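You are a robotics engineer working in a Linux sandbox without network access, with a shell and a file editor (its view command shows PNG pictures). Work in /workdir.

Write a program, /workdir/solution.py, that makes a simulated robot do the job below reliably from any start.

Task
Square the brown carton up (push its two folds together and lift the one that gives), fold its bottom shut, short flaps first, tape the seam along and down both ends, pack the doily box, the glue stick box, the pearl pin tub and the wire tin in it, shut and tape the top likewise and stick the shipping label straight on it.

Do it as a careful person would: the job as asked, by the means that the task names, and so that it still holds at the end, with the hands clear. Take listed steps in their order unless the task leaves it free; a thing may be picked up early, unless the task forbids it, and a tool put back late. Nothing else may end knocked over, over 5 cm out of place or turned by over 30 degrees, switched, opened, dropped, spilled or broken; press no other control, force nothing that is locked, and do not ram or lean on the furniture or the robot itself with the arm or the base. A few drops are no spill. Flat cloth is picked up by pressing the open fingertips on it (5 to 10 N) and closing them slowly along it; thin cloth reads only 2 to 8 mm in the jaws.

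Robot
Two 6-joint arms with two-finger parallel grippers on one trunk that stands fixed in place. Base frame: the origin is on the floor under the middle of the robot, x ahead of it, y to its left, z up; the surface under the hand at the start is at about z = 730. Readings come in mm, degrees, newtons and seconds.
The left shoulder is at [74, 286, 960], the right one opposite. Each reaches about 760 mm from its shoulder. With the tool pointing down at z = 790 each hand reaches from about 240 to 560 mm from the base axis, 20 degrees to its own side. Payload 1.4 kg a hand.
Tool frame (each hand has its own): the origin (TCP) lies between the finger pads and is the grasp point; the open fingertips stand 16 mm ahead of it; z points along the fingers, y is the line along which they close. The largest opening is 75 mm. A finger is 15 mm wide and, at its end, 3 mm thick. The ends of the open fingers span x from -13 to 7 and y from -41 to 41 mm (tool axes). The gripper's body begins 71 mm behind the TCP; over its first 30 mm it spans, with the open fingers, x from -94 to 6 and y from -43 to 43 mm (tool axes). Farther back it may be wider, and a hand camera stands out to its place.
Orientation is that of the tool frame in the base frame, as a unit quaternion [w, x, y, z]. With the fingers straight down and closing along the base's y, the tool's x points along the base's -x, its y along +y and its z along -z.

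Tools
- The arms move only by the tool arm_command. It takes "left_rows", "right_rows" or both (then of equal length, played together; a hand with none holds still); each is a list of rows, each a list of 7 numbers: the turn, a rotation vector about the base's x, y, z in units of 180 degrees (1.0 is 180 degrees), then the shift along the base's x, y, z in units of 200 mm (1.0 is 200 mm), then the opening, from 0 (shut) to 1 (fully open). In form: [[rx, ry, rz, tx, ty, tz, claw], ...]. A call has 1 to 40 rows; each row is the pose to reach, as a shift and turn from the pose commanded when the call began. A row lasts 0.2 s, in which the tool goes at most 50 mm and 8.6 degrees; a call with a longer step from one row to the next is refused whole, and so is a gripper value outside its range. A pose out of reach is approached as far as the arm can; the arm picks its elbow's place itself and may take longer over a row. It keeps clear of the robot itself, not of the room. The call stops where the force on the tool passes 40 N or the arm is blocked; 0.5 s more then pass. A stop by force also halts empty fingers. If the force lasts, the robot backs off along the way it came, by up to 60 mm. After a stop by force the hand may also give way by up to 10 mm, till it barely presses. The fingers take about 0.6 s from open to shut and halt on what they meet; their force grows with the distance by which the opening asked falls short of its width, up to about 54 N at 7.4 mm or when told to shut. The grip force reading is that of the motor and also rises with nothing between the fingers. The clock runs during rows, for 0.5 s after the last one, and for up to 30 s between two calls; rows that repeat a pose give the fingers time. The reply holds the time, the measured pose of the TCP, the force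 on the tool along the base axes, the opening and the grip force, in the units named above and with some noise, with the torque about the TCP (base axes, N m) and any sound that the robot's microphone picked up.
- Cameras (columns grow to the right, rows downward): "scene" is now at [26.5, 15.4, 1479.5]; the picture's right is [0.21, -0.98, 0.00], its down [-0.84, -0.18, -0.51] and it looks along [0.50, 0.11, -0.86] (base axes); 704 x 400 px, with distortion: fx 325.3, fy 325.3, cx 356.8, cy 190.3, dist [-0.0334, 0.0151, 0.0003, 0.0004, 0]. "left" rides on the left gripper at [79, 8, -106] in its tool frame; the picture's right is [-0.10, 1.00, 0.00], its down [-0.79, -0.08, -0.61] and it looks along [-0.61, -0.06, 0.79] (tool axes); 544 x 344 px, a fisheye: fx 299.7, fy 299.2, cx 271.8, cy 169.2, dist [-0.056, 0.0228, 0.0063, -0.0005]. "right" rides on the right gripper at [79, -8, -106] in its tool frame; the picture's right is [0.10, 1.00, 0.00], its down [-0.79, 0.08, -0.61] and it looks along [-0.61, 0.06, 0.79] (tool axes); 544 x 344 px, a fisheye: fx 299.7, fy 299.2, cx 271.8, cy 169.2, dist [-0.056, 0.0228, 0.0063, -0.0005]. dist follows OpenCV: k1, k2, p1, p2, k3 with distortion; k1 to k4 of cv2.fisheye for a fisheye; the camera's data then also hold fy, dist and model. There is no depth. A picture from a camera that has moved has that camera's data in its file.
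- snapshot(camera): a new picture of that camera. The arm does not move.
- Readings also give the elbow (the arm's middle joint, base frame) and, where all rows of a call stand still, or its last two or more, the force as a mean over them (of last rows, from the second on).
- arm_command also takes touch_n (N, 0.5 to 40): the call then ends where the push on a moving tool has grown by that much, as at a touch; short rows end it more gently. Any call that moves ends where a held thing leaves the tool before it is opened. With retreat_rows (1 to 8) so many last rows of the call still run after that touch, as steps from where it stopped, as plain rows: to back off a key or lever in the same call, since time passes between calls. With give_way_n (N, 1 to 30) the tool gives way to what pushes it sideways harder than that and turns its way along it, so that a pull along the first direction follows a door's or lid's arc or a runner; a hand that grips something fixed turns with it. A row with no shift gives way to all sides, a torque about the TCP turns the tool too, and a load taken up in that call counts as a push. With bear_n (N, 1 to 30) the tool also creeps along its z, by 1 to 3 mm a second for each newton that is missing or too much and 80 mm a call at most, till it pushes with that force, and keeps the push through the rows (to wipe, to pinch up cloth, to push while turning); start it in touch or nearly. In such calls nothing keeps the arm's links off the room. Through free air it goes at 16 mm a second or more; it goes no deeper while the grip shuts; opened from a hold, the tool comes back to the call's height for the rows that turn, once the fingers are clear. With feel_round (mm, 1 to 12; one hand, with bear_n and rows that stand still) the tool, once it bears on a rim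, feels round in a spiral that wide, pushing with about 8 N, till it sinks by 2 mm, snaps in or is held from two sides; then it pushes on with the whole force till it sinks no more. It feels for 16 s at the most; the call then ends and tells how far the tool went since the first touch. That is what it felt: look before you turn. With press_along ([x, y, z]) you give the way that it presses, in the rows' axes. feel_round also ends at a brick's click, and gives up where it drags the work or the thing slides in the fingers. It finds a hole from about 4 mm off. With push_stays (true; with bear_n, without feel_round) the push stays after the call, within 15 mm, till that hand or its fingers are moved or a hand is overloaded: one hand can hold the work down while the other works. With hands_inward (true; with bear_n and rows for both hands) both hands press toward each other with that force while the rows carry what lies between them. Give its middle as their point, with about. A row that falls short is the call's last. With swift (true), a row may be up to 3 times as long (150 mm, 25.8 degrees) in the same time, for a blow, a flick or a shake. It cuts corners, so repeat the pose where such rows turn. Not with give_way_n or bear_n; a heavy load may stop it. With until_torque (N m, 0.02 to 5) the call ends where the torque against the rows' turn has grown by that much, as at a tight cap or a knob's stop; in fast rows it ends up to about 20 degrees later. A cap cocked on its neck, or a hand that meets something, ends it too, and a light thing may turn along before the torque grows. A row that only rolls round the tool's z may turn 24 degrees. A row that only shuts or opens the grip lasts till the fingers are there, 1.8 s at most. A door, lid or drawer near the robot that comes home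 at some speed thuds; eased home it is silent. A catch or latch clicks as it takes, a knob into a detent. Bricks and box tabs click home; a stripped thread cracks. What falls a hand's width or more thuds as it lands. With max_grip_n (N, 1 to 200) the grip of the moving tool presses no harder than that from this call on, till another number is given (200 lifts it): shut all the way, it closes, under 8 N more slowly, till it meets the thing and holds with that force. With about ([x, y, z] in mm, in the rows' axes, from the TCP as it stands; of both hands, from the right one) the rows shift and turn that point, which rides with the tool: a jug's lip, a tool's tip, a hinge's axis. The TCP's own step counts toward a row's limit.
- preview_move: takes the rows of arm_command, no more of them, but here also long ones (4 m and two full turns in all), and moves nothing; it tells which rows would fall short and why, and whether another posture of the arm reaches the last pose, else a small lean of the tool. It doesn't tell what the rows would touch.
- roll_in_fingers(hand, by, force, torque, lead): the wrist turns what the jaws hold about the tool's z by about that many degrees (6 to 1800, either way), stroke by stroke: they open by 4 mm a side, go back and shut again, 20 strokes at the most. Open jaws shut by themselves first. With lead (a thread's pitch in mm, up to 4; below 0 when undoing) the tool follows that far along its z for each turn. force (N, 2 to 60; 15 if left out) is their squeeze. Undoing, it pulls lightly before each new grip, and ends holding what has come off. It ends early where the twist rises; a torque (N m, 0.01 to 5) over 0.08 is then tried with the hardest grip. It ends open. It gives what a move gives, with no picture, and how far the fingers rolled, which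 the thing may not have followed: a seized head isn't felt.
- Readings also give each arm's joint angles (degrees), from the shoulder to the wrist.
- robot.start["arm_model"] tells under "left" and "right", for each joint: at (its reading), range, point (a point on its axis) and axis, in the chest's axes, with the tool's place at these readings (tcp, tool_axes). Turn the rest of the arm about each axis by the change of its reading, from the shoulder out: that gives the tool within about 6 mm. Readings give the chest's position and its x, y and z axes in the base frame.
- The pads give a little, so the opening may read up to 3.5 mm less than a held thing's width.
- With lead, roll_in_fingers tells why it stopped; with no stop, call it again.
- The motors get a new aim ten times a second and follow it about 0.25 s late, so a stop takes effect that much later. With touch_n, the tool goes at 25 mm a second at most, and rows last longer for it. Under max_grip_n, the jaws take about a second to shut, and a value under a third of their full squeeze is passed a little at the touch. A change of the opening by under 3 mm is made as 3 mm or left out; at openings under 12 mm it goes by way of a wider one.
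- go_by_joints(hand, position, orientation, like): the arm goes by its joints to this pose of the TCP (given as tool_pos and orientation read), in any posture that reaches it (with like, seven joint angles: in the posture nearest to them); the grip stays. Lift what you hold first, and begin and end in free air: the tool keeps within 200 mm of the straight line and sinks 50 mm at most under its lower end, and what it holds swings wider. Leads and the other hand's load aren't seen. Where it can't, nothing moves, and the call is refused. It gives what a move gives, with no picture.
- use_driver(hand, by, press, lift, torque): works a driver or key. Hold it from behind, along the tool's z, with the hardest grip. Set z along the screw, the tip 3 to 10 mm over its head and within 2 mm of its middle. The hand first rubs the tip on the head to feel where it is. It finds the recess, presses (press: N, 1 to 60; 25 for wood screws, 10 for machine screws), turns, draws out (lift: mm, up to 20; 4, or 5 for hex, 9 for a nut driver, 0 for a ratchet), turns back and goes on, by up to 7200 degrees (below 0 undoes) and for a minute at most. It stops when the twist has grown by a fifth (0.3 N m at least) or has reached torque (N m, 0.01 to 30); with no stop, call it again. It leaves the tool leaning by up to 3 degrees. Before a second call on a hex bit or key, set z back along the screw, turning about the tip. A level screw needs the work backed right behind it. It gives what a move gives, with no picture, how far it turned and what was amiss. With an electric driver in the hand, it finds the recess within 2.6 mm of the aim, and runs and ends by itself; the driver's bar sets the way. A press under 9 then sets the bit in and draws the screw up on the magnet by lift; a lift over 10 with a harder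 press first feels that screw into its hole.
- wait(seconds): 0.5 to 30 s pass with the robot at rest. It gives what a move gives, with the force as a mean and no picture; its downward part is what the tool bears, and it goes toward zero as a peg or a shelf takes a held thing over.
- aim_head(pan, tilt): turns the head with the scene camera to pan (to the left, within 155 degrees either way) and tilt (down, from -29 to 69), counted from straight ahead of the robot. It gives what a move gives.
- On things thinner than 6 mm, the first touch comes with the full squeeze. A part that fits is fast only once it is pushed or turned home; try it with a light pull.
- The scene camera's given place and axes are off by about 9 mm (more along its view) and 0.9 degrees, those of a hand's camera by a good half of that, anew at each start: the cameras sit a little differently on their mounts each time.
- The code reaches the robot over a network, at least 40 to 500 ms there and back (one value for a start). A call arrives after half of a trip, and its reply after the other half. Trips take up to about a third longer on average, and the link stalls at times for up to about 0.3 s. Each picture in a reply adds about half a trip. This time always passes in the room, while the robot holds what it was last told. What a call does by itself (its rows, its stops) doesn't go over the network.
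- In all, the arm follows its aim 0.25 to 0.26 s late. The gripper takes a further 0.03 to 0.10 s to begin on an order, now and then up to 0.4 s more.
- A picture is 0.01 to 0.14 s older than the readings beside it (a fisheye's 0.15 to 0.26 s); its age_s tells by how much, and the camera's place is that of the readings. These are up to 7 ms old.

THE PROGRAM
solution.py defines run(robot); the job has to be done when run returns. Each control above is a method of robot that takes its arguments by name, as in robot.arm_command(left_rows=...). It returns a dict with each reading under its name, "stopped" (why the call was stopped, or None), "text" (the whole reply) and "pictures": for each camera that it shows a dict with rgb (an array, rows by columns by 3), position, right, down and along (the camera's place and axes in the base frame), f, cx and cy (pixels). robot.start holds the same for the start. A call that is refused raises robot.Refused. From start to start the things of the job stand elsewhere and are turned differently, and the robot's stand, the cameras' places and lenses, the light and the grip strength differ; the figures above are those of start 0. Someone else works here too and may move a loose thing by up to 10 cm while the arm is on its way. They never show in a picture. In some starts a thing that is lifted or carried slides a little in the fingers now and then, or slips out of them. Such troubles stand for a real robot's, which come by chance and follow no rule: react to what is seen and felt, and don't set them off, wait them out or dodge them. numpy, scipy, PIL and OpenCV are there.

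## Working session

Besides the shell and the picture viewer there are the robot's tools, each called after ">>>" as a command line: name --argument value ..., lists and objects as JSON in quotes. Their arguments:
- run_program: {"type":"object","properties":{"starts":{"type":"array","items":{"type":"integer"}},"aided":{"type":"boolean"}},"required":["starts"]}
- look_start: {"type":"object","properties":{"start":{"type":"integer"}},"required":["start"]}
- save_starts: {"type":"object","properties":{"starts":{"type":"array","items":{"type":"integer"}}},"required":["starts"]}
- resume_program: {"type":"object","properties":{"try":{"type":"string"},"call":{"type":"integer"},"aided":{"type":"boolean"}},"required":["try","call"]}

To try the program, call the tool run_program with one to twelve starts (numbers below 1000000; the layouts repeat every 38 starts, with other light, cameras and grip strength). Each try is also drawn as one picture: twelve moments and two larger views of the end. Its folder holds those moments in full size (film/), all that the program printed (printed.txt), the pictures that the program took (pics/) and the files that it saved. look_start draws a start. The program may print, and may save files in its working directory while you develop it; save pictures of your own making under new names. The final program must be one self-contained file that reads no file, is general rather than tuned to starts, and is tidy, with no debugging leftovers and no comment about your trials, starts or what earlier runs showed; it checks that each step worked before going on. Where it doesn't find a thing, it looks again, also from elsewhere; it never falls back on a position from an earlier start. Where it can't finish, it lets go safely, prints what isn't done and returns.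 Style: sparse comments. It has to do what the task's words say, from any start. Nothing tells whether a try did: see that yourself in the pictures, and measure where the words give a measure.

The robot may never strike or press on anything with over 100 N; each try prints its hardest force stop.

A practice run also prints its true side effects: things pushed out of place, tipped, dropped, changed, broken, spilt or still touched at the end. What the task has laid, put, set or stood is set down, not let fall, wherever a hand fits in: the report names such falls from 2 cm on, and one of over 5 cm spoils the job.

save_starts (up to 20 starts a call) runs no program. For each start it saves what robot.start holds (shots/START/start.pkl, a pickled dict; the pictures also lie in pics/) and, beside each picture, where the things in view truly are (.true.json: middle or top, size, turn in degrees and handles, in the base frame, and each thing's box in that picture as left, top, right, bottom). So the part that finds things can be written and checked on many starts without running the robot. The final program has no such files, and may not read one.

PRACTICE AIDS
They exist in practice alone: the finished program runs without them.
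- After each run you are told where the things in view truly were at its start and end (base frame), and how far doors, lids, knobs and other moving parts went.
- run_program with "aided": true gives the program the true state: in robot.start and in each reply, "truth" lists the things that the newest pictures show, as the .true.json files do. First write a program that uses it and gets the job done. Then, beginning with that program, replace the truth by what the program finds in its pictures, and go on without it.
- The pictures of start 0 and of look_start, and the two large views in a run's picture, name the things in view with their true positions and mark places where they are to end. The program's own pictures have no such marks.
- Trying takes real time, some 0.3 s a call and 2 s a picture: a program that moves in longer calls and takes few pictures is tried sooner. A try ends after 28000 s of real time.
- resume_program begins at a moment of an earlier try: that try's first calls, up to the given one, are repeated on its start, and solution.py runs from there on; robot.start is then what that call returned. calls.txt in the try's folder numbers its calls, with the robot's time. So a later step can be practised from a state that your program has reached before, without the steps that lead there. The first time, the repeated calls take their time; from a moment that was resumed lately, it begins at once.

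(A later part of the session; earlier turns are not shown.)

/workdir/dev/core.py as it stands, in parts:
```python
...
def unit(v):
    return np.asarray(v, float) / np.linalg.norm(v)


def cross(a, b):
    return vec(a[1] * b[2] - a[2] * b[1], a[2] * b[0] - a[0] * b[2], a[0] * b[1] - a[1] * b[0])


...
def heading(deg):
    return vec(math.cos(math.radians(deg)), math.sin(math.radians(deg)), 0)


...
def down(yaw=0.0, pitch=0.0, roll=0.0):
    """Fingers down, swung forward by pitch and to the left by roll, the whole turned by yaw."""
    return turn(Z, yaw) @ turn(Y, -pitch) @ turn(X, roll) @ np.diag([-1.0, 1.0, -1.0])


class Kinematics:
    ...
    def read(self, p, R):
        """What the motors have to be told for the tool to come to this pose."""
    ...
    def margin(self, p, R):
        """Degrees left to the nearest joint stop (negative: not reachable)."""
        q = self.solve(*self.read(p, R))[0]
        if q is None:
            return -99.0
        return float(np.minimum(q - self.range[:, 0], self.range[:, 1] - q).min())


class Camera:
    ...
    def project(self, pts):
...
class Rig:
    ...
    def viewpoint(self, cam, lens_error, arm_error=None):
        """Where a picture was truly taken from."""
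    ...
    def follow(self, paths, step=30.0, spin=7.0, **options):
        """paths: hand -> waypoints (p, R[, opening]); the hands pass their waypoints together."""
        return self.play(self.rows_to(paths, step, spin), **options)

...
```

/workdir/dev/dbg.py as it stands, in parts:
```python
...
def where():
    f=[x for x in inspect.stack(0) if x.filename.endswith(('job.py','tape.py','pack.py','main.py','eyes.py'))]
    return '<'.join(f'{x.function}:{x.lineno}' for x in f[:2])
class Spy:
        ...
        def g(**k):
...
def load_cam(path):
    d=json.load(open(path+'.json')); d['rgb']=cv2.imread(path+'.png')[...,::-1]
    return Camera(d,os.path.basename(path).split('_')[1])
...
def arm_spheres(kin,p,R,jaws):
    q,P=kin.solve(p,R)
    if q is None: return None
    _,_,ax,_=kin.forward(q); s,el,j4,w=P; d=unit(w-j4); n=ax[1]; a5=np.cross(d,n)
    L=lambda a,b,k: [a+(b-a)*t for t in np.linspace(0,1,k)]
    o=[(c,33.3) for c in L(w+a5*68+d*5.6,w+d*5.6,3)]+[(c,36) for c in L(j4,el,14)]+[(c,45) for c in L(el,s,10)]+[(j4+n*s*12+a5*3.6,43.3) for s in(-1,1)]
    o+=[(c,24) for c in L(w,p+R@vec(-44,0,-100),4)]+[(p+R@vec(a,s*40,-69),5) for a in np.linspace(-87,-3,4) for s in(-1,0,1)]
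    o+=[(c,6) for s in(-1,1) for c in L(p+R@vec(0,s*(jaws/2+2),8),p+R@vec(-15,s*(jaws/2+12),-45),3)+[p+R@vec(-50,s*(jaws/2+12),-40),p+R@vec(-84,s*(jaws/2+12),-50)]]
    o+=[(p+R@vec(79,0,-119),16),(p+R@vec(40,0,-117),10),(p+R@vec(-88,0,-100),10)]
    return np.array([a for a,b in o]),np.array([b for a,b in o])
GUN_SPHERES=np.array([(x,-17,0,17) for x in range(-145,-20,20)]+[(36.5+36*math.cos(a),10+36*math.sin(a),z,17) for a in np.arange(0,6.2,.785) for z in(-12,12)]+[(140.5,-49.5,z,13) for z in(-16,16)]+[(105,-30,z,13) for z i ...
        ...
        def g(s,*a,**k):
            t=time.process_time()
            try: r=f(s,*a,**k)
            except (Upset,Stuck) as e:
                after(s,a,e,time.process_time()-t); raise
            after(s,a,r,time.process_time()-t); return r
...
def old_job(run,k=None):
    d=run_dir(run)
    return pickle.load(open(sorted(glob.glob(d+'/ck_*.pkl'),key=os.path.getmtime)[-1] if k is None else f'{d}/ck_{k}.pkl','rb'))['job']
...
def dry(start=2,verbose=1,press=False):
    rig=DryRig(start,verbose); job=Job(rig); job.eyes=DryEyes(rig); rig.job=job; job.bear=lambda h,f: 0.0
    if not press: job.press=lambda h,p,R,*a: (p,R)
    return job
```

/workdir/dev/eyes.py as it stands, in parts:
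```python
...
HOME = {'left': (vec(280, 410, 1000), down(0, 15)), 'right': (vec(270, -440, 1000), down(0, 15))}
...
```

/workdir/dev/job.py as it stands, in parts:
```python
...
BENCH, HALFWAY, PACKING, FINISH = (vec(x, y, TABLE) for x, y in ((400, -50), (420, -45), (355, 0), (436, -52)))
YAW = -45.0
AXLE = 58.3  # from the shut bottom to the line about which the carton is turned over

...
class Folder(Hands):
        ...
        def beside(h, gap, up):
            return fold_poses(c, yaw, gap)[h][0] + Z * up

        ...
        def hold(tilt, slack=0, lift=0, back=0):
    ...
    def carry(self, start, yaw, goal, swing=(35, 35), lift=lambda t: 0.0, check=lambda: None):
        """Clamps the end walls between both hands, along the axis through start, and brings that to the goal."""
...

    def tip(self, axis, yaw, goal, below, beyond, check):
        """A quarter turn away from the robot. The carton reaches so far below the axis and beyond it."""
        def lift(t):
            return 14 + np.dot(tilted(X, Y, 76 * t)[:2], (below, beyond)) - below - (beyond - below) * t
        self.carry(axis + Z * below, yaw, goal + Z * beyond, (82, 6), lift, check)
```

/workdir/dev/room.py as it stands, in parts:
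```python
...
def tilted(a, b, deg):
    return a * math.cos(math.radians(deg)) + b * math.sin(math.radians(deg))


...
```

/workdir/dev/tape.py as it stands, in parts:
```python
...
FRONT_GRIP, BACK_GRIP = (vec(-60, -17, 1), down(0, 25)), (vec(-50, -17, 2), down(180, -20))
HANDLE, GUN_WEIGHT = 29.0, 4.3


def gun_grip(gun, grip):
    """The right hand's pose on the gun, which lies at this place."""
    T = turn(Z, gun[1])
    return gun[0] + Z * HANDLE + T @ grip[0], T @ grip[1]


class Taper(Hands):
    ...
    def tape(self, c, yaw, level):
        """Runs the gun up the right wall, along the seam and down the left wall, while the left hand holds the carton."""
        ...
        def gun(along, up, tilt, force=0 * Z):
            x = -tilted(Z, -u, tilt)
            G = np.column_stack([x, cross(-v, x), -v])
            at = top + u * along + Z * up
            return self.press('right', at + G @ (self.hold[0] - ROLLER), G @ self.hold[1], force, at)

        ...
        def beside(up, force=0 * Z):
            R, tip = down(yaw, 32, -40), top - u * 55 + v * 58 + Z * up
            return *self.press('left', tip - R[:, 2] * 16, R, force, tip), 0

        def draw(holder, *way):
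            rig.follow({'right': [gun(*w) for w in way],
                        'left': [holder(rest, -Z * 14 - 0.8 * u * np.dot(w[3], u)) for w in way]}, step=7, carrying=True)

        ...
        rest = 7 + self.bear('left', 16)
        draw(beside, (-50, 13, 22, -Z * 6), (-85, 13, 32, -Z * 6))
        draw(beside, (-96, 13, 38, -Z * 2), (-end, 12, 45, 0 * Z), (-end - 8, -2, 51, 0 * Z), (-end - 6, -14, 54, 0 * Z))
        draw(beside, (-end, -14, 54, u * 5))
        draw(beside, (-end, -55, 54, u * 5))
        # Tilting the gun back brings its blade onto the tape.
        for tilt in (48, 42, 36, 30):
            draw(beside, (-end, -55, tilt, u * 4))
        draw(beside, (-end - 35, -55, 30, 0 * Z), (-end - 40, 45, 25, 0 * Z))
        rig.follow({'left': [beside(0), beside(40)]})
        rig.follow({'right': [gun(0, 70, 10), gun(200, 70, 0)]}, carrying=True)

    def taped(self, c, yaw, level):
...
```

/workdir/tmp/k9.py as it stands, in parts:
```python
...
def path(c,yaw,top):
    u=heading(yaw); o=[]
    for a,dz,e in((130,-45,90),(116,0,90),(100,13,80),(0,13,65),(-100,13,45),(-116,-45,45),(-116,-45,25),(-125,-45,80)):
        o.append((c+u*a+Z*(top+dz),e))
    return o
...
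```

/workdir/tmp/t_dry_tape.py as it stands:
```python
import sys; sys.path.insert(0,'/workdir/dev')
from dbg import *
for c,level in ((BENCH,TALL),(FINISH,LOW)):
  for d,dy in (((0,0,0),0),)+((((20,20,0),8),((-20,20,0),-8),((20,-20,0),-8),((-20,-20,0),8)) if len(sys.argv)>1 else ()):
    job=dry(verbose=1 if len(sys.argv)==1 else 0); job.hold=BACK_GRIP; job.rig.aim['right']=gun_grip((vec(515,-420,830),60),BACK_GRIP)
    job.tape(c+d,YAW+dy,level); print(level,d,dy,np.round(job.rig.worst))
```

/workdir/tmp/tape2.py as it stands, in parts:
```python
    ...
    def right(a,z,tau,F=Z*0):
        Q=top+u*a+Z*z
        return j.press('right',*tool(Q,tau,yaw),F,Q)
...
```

View /workdir/tmp/a.png

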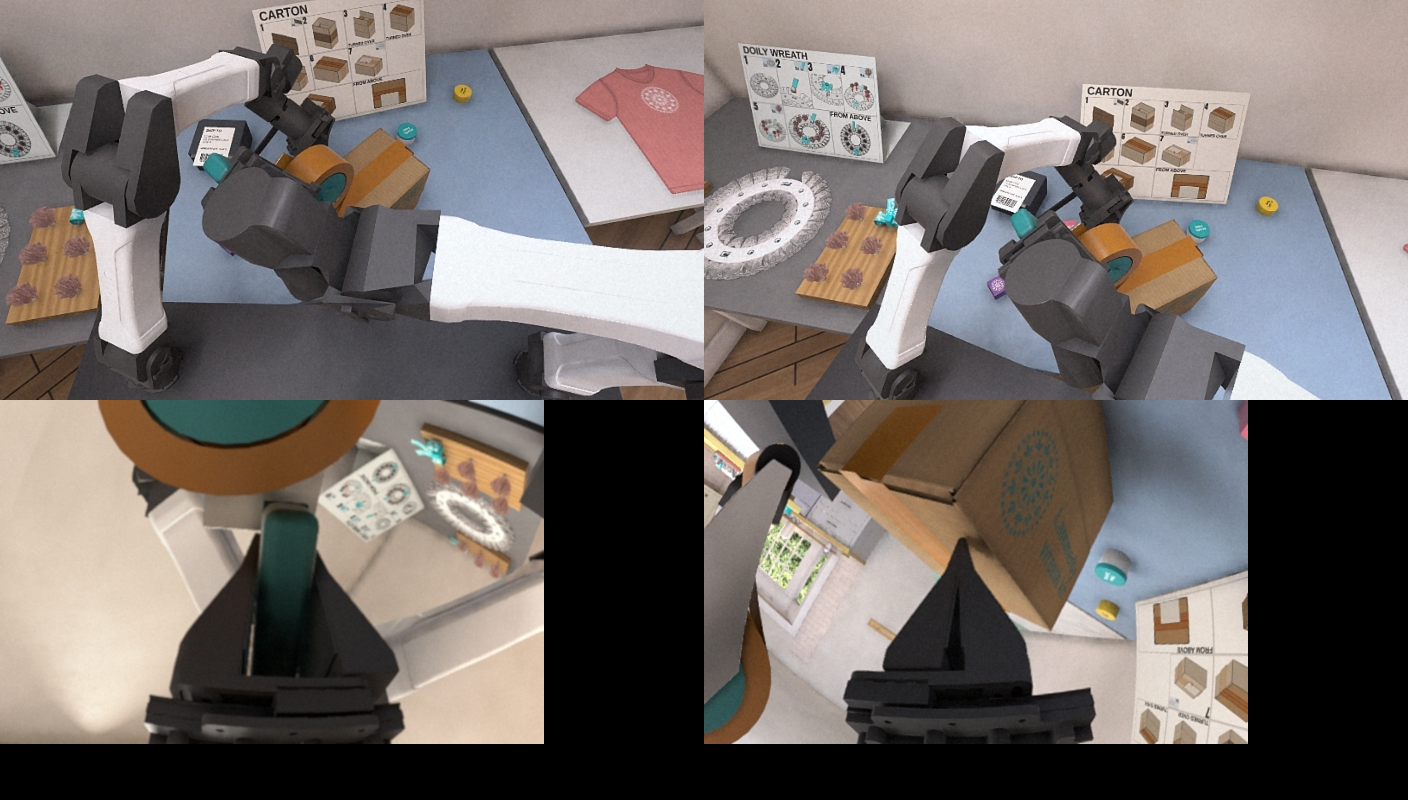

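```bash
cd /workdir/dev; python - <<'EOF'
s=open('tape.py').read()
s=s.replace("R, tip = down(yaw, 32, -40), top - u * 55 + v * 58 + Z * up","R, tip = down(yaw + BESIDE[0], *BESIDE[1:]), top - u * 55 + v * 58 + Z * up")
s=s.replace("HANDLE, GUN_WEIGHT = 29.0, 4.3","HANDLE, GUN_WEIGHT = 29.0, 4.3\nBESIDE = [0, 32, -40]")
open('tape.py','w').write(s)
EOF
cat > ../tmp/t_g.py <<'EOF'
import sys; sys.path.insert(0,'/workdir/dev')
from dbg import *
import dbg
dbg.where=lambda:''
for B in ((0,32,-40),(-15,32,-35),(-30,36,-28),(-30,42,-20),(-45,45,-10),(-45,40,-20),(-20,25,-40),(0,20,-45)):
  BESIDE[:]=B; o=[]
  for c,level in ((vec(410,-42.5,730),TALL),(FINISH,LOW)):
    job=dry(verbose=0,press=True); job.hold=BACK_GRIP; rig=job.rig; rig.aim['right']=gun_grip((vec(515,-420,830),60),BACK_GRIP)
    play=rig.play; g=[];m=[]
    def p2(tracks,**k):
        rig.worst=[99,999,999]; play(tracks,**k); g.append(round(rig.worst[1])); m.append(rig.kin['left'].margin(*rig.aim['left']))
    rig.play=p2; job.tape(c,-45,level); print(B,level,g[6:],round(min(m[6:])))
EOF
python ../tmp/t_g.py
```

```text
(0, 32, -40) 161.5 [100, 29, 18, 79, 58, 3, 6, 25, 40, 46, 57, 64, 34, 45, 29] 26
(0, 32, -40) 92.75 [99, 32, 19, 80, 63, 19, 28, 51, 65, 65, 64, 63, 35, 38, 29] 35
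(-15, 32, -35) 161.5 [100, 29, 18, 64, 51, -7, -5, 9, 23, 28, 37, 48, 21, 42, 29] 8
(-15, 32, -35) 92.75 [99, 32, 19, 65, 53, 2, 12, 33, 52, 52, 56, 53, 23, 31, 29] 16
(-30, 36, -28) 161.5 [100, 29, 18, 52, 38, -10, -8, 4, 19, 23, 31, 40, 17, 38, 21] 2
(-30, 36, -28) 92.75 [99, 32, 19, 54, 40, -2, 8, 29, 47, 47, 44, 39, 18, 28, 21] 10
(-30, 42, -20) 161.5 [100, 29, 18, 54, 29, 2, 7, 27, 43, 38, 33, 32, 30, 37, 17] 25
(-30, 42, -20) 92.75 [99, 32, 19, 55, 32, 23, 33, 45, 43, 36, 32, 32, 29, 31, 17] 35
(-45, 45, -10) 161.5 [100, 29, 18, 52, 25, 4, 10, 30, 31, 25, 25, 24, 21, 27, 8] 26
(-45, 45, -10) 92.75 [99, 32, 19, 53, 28, 17, 33, 31, 29, 24, 24, 23, 20, 27, 8] 36
(-45, 40, -20) 161.5 [100, 29, 18, 51, 29, -11, -10, 3, 19, 22, 30, 33, 15, 36, 14] 0
(-45, 40, -20) 92.75 [99, 32, 19, 52, 32, -3, 8, 29, 46, 38, 33, 32, 15, 26, 14] 8
(-20, 25, -40) 161.5 [100, 29, -99, -99, 55, 8, 9, -1, 2, 13, 23, 34, 26, -99, -99] -99
(-20, 25, -40) 92.75 [99, 32, -99, -99, -99, -99, -99, -99, -99, -99, -99, -99, -99, -99, -99] -99
(0, 20, -45) 161.5 [100, 29, 18, 79, 53, 0, 0, 6, 16, 21, 30, 40, 24, 41, 29] 0
(0, 20, -45) 92.75 [99, 32, 19, 80, 51, 0, 4, 20, 36, 37, 41, 47, 25, 42, 29] 6
```

```bash
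cd /workdir/dev; cat > ../tmp/t_g.py <<'EOF'
import sys; sys.path.insert(0,'/workdir/dev')
from dbg import *
import dbg
N=['wrist']*3+['fore']*14+['upper']*10+['j4']*2+['neck']*4+['rail']*12+['finger']*10+['cam','stalk','back']+['handle']*7+['roll']*16+['roller']*2+['frame']*2
for B in ((0,32,-40),):
  BESIDE[:]=B; o=[]
  for c,level in ((vec(410,-42.5,730),TALL),):
    job=dry(verbose=0,press=True); job.hold=hold=BACK_GRIP; rig=job.rig; rig.aim['right']=gun_grip((vec(515,-420,830),60),BACK_GRIP)
    play=rig.play
    def p2(tracks,**k):
        play(tracks,**k); K=rig.kin; right=rig.aim['right']
        A=arm_spheres(K['left'],*rig.aim['left'],0);B=arm_spheres(K['right'],*right,22)
        B=np.vstack([B[0],right[0]+(GUN_SPHERES[:,:3]-hold[0])@hold[1]@right[1].T]),np.r_[B[1],GUN_SPHERES[:,3]]
        D=np.linalg.norm(A[0][:,None]-B[0],axis=2)-A[1][:,None]-B[1]; seen={}
        for k in np.argsort(D.ravel())[:200]:
            i,j=np.unravel_index(k,D.shape); seen.setdefault(N[i]+'-'+N[j],round(D[i,j]))
        print(where(),list(seen.items())[:4],A[0][N.index('cam')])
    rig.play=p2; job.tape(c,-45,level)
EOF
python ../tmp/t_g.py | tail -15
```

```text
draw:101<tape:112 [('wrist-rail', 133), ('wrist-finger', 140), ('wrist-handle', 146), ('finger-roller', 148)] [240.8 126.1 945.8]
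draw:101<tape:113 [('wrist-finger', 54), ('wrist-handle', 56), ('finger-roll', 56), ('wrist-rail', 59)] [240.8 126.1 945.8]
tape:115 [('rail-handle', 81), ('rail-finger', 83), ('finger-roll', 85), ('finger-handle', 88)] [387.4 184.9 984.1]
tape:116 [('rail-roll', 85), ('finger-roll', 94), ('rail-handle', 102), ('finger-roller', 108)] [392.3 200.2 933.3]
draw:101<tape:118 [('fore-handle', 58), ('rail-roll', 65), ('finger-roller', 69), ('upper-handle', 71)] [392.3 200.2 933.3]
draw:101<tape:119 [('upper-handle', 3), ('upper-finger', 24), ('upper-rail', 30), ('upper-back', 58)] [392.3 200.2 933.3]
draw:101<tape:120 [('upper-handle', 21), ('upper-finger', 42), ('upper-rail', 45), ('upper-back', 61)] [382.4 204.9 938.1]
draw:101<tape:121 [('upper-handle', 39), ('upper-finger', 57), ('upper-rail', 57), ('upper-back', 65)] [382.4 204.9 938.1]
draw:101<tape:124 [('upper-handle', 43), ('upper-rail', 59), ('upper-finger', 60), ('finger-frame', 66)] [384.3 204.  937.1]
draw:101<tape:124 [('upper-handle', 54), ('finger-frame', 65), ('upper-rail', 67), ('finger-roller', 68)] [384.3 204.  937.1]
draw:101<tape:124 [('finger-frame', 65), ('upper-handle', 67), ('rail-roll', 68), ('finger-roller', 68)] [384.3 204.  937.1]
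draw:101<tape:124 [('finger-frame', 64), ('rail-roll', 67), ('fore-handle', 68), ('finger-roller', 69)] [384.3 204.  937.1]
draw:101<tape:125 [('upper-handle', 49), ('fore-handle', 52), ('upper-finger', 60), ('fore-finger', 65)] [392.3 200.2 933.3]
tape:126 [('fore-handle', 49), ('upper-handle', 51), ('rail-roll', 56), ('upper-finger', 59)] [387.4 184.9 979.1]
tape:127 [('finger-roller', 213), ('rail-roller', 226), ('finger-frame', 226), ('finger-roll', 231)] [387.4 184.9 979.1]
```

```bash
cd /workdir/dev; cat > ../tmp/t_g2.py <<'EOF'
import sys; sys.path.insert(0,'/workdir/dev')
from dbg import *
old=old_job('083').rig
job=dry(verbose=0,press=False); job.hold=hold=BACK_GRIP; rig=job.rig; rig.aim['right']=gun_grip((vec(515,-420,830),60),BACK_GRIP)
play=rig.play; P=[]
def p2(tracks,**k): play(tracks,**k); P.append(dict(rig.aim))
rig.play=p2; job.tape(vec(410,-42.5,730),-45,TALL)
at=P[-3]; K=rig.kin; right=at['right']; print(at['left'][0],right[0])
A=arm_spheres(K['left'],*at['left'],0);B=arm_spheres(K['right'],*right,22)
B=np.vstack([B[0],right[0]+(GUN_SPHERES[:,:3]-hold[0])@hold[1]@right[1].T]),np.r_[B[1],GUN_SPHERES[:,3]]
cam=load_cam('/workdir/runs/084_start2/pics/221_scene'); cam.p,cam.R=old.viewpoint(cam,old.lens_error['scene'])
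im=cv2.resize(np.ascontiguousarray(cam.rgb[...,::-1]),None,fx=3,fy=3,interpolation=cv2.INTER_CUBIC)
for S,col in((A,(0,255,0)),(B,(0,0,255))):
    for c,r in zip(*S): cv2.circle(im,tuple((cam.project(c)*3).astype(int)),int(r*354*3/((c-cam.p)@cam.R[:,2])),col,1)
cv2.imwrite('/workdir/tmp/a.png',im[50:1100,100:1400])
EOF
python ../tmp/t_g2.py
```

```text
[414.8  49.3 910.6] [ 261.8  102.8 1124.6]
```

View /workdir/tmp/a.png

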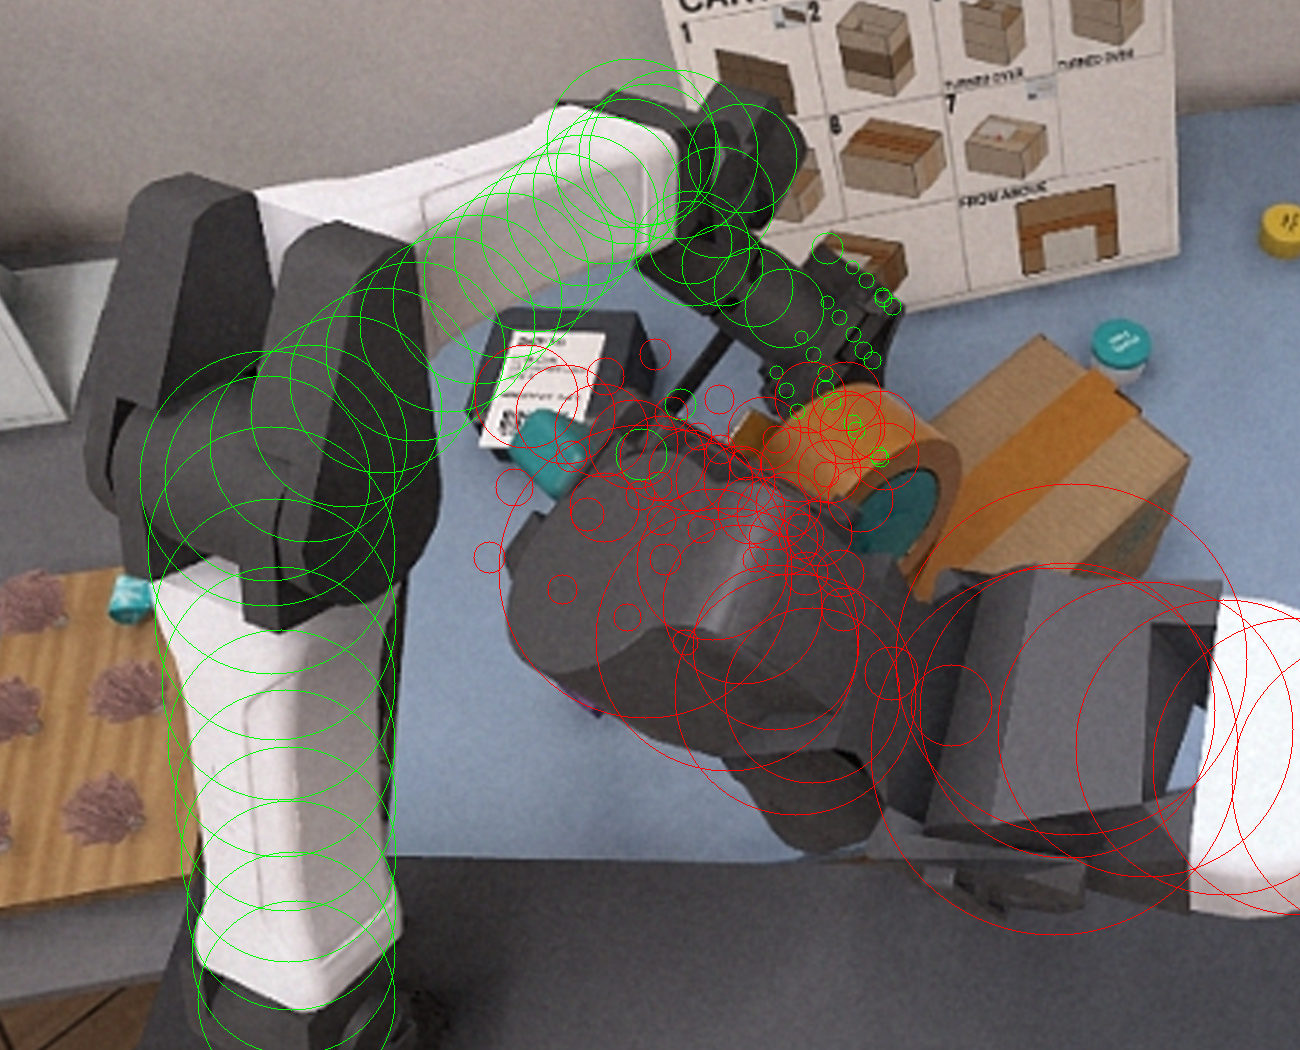

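```bash
cd /workdir/dev; python - <<'EOF'
s=open('tape.py').read()
s=s.replace("down(yaw + BESIDE[0], *BESIDE[1:])","down(yaw, 32, -40)").replace("\nBESIDE = [0, 32, -40]","")
s=s.replace("""        draw(beside, (-end - 35, -55, 30, 0 * Z), (-end - 40, 45, 25, 0 * Z))
        rig.follow({'left': [beside(0), beside(40)]})
        rig.follow({'right': [gun(0, 70, 10), gun(200, 70, 0)]}, carrying=True)
""","""        draw(beside, (-end - 25, -55, 30, 0 * Z))
        rig.follow({'left': [beside(0), beside(40), (beside(70)[0] + v * 90, beside(70)[1]), HOME['left']]})
        rig.follow({'right': [gun(-end - 25, 40, 20), gun(0, 70, 10), gun(200, 70, 0)]}, carrying=True)
""")
open('tape.py','w').write(s)
s=open('dbg.py').read()
s=s.replace("[(c,45) for c in L(el,s,10)]","[(c,40) for c in L(el,s,10)]+[(el+unit(np.cross(j4-el,n))*25,85)]")
open('dbg.py','w').write(s)
s=open('job.py').read()
i=s.index("    def tip(self")
s=s[:i]+'''    def tip(self, axis, yaw, goal, below, beyond, check):
        """A quarter turn away from the robot. The carton reaches so far below the axis and beyond it."""
        def lift(t):
            return 14 + np.dot(tilted(X, Y, 90 * t)[:2], (below, beyond)) - below - (beyond - below) * t
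        self.carry(axis + Z * below, yaw, goal + Z * beyond, SWING, lift, check)
'''
s=s.replace("AXLE = 58.3  # from the shut bottom to the line about which the carton is turned over","""SWING = [76, 6]
# The lines about which the carton is turned over lie nearer than its centre of mass, so that its weight helps.
FIRST_AXLE, SECOND_AXLE, WEIGHT_AXLE = 32.0, 76.0, 58.3""")
open('job.py','w').write(s)
EOF
cat > ../tmp/t_flip.py <<'EOF'
import sys; sys.path.insert(0,'/workdir/dev')
from dbg import *
v=heading(YAW+90)
for sw in ((82,6),(76,6),(70,6),(64,6),(70,0),(70,-10)):
  SWING[:]=sw; o=''
  for bench,half in ((vec(405,-58,730),vec(420,-45,730)),(vec(405,-58,730),vec(432,-40,730))):
   for q in (1,2):
    W=[]
    for d,dy in (((0,0,0),0),((12,12,0),6),((-12,12,0),-6),((12,-12,0),-6),((-12,-12,0),6),((-12,-12,0),-6),((12,12,0),-6)):
        job=dry(verbose=0,press=True)
        if q==1: job.tip(bench+d-v*32,YAW+dy,half,105,105.5,lambda:0)
        else: job.tip(half+d-v*18,YAW+dy,PACKING,73.5,76,lambda:0)
        W.append(job.rig.worst)
    o+=f' q{q} {np.round(W[0])[[0,2]]} {np.round(np.min(W,0))[[0,2]]} |'
  print(sw,o)
EOF
python ../tmp/t_flip.py; python ../tmp/t_dry_tape.py
```

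```text
(82, 6)  q1 [7. 9.] [-5.  9.] | q2 [5. 2.] [ -6. -13.] | q1 [7. 9.] [-5.  9.] | q2 [ 7. 13.] [-3. -1.] |
(76, 6)  q1 [12. 21.] [11. 21.] | q2 [16.  6.] [ 8. -5.] | q1 [ 8. 21.] [ 8. 21.] | q2 [16. 18.] [10.  2.] |
(70, 6)  q1 [12. 32.] [12. 30.] | q2 [16. 11.] [16.  8.] | q1 [ 8. 32.] [ 8. 30.] | q2 [16. 23.] [16.  8.] |
(64, 6)  q1 [12. 43.] [12. 34.] | q2 [16. 21.] [16. 17.] | q1 [ 8. 43.] [ 8. 34.] | q2 [16. 28.] [16. 21.] |
(70, 0)  q1 [-1. 32.] [-1. 30.] | q2 [14. 11.] [14.  8.] | q1 [-99.  32.] [-99.  30.] | q2 [14. 23.] [14.  8.] |
(70, -10)  q1 [-99.  32.] [-99.  30.] | q2 [ 3. 11.] [3. 8.] | q1 [-99.  32.] [-99.  30.] | q2 [ 3. 23.] [3. 8.] |
   tape:103<<module>:6 {'r': 7} gap 538 plate 238
   tape:114<<module>:6 {'l': 29} gap 19 plate 73
   draw:100<tape:118 {'r': 29, 'l': 37} gap 6 plate 111
   draw:100<tape:119 {'r': 29, 'l': 37} gap 22 plate 111
   draw:100<tape:120 {'r': 29, 'l': 37} gap 23 plate 70
   tape:125<<module>:6 {'l': -2} gap 39 plate 121
161.5 (0, 0, 0) 0 [-2.  6. 70.]
   tape:103<<module>:6 {'r': 7} gap 538 plate 238
   tape:114<<module>:6 {'l': 35} gap 20 plate 106
   draw:100<tape:118 {'r': 34, 'l': 39} gap 20 plate 42
   draw:100<tape:120 {'r': 34, 'l': 39} gap 41 plate 13
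   tape:125<<module>:6 {'l': 0} gap 43 plate 121
92.75 (0, 0, 0) 0 [-0. 20. 13.]
```

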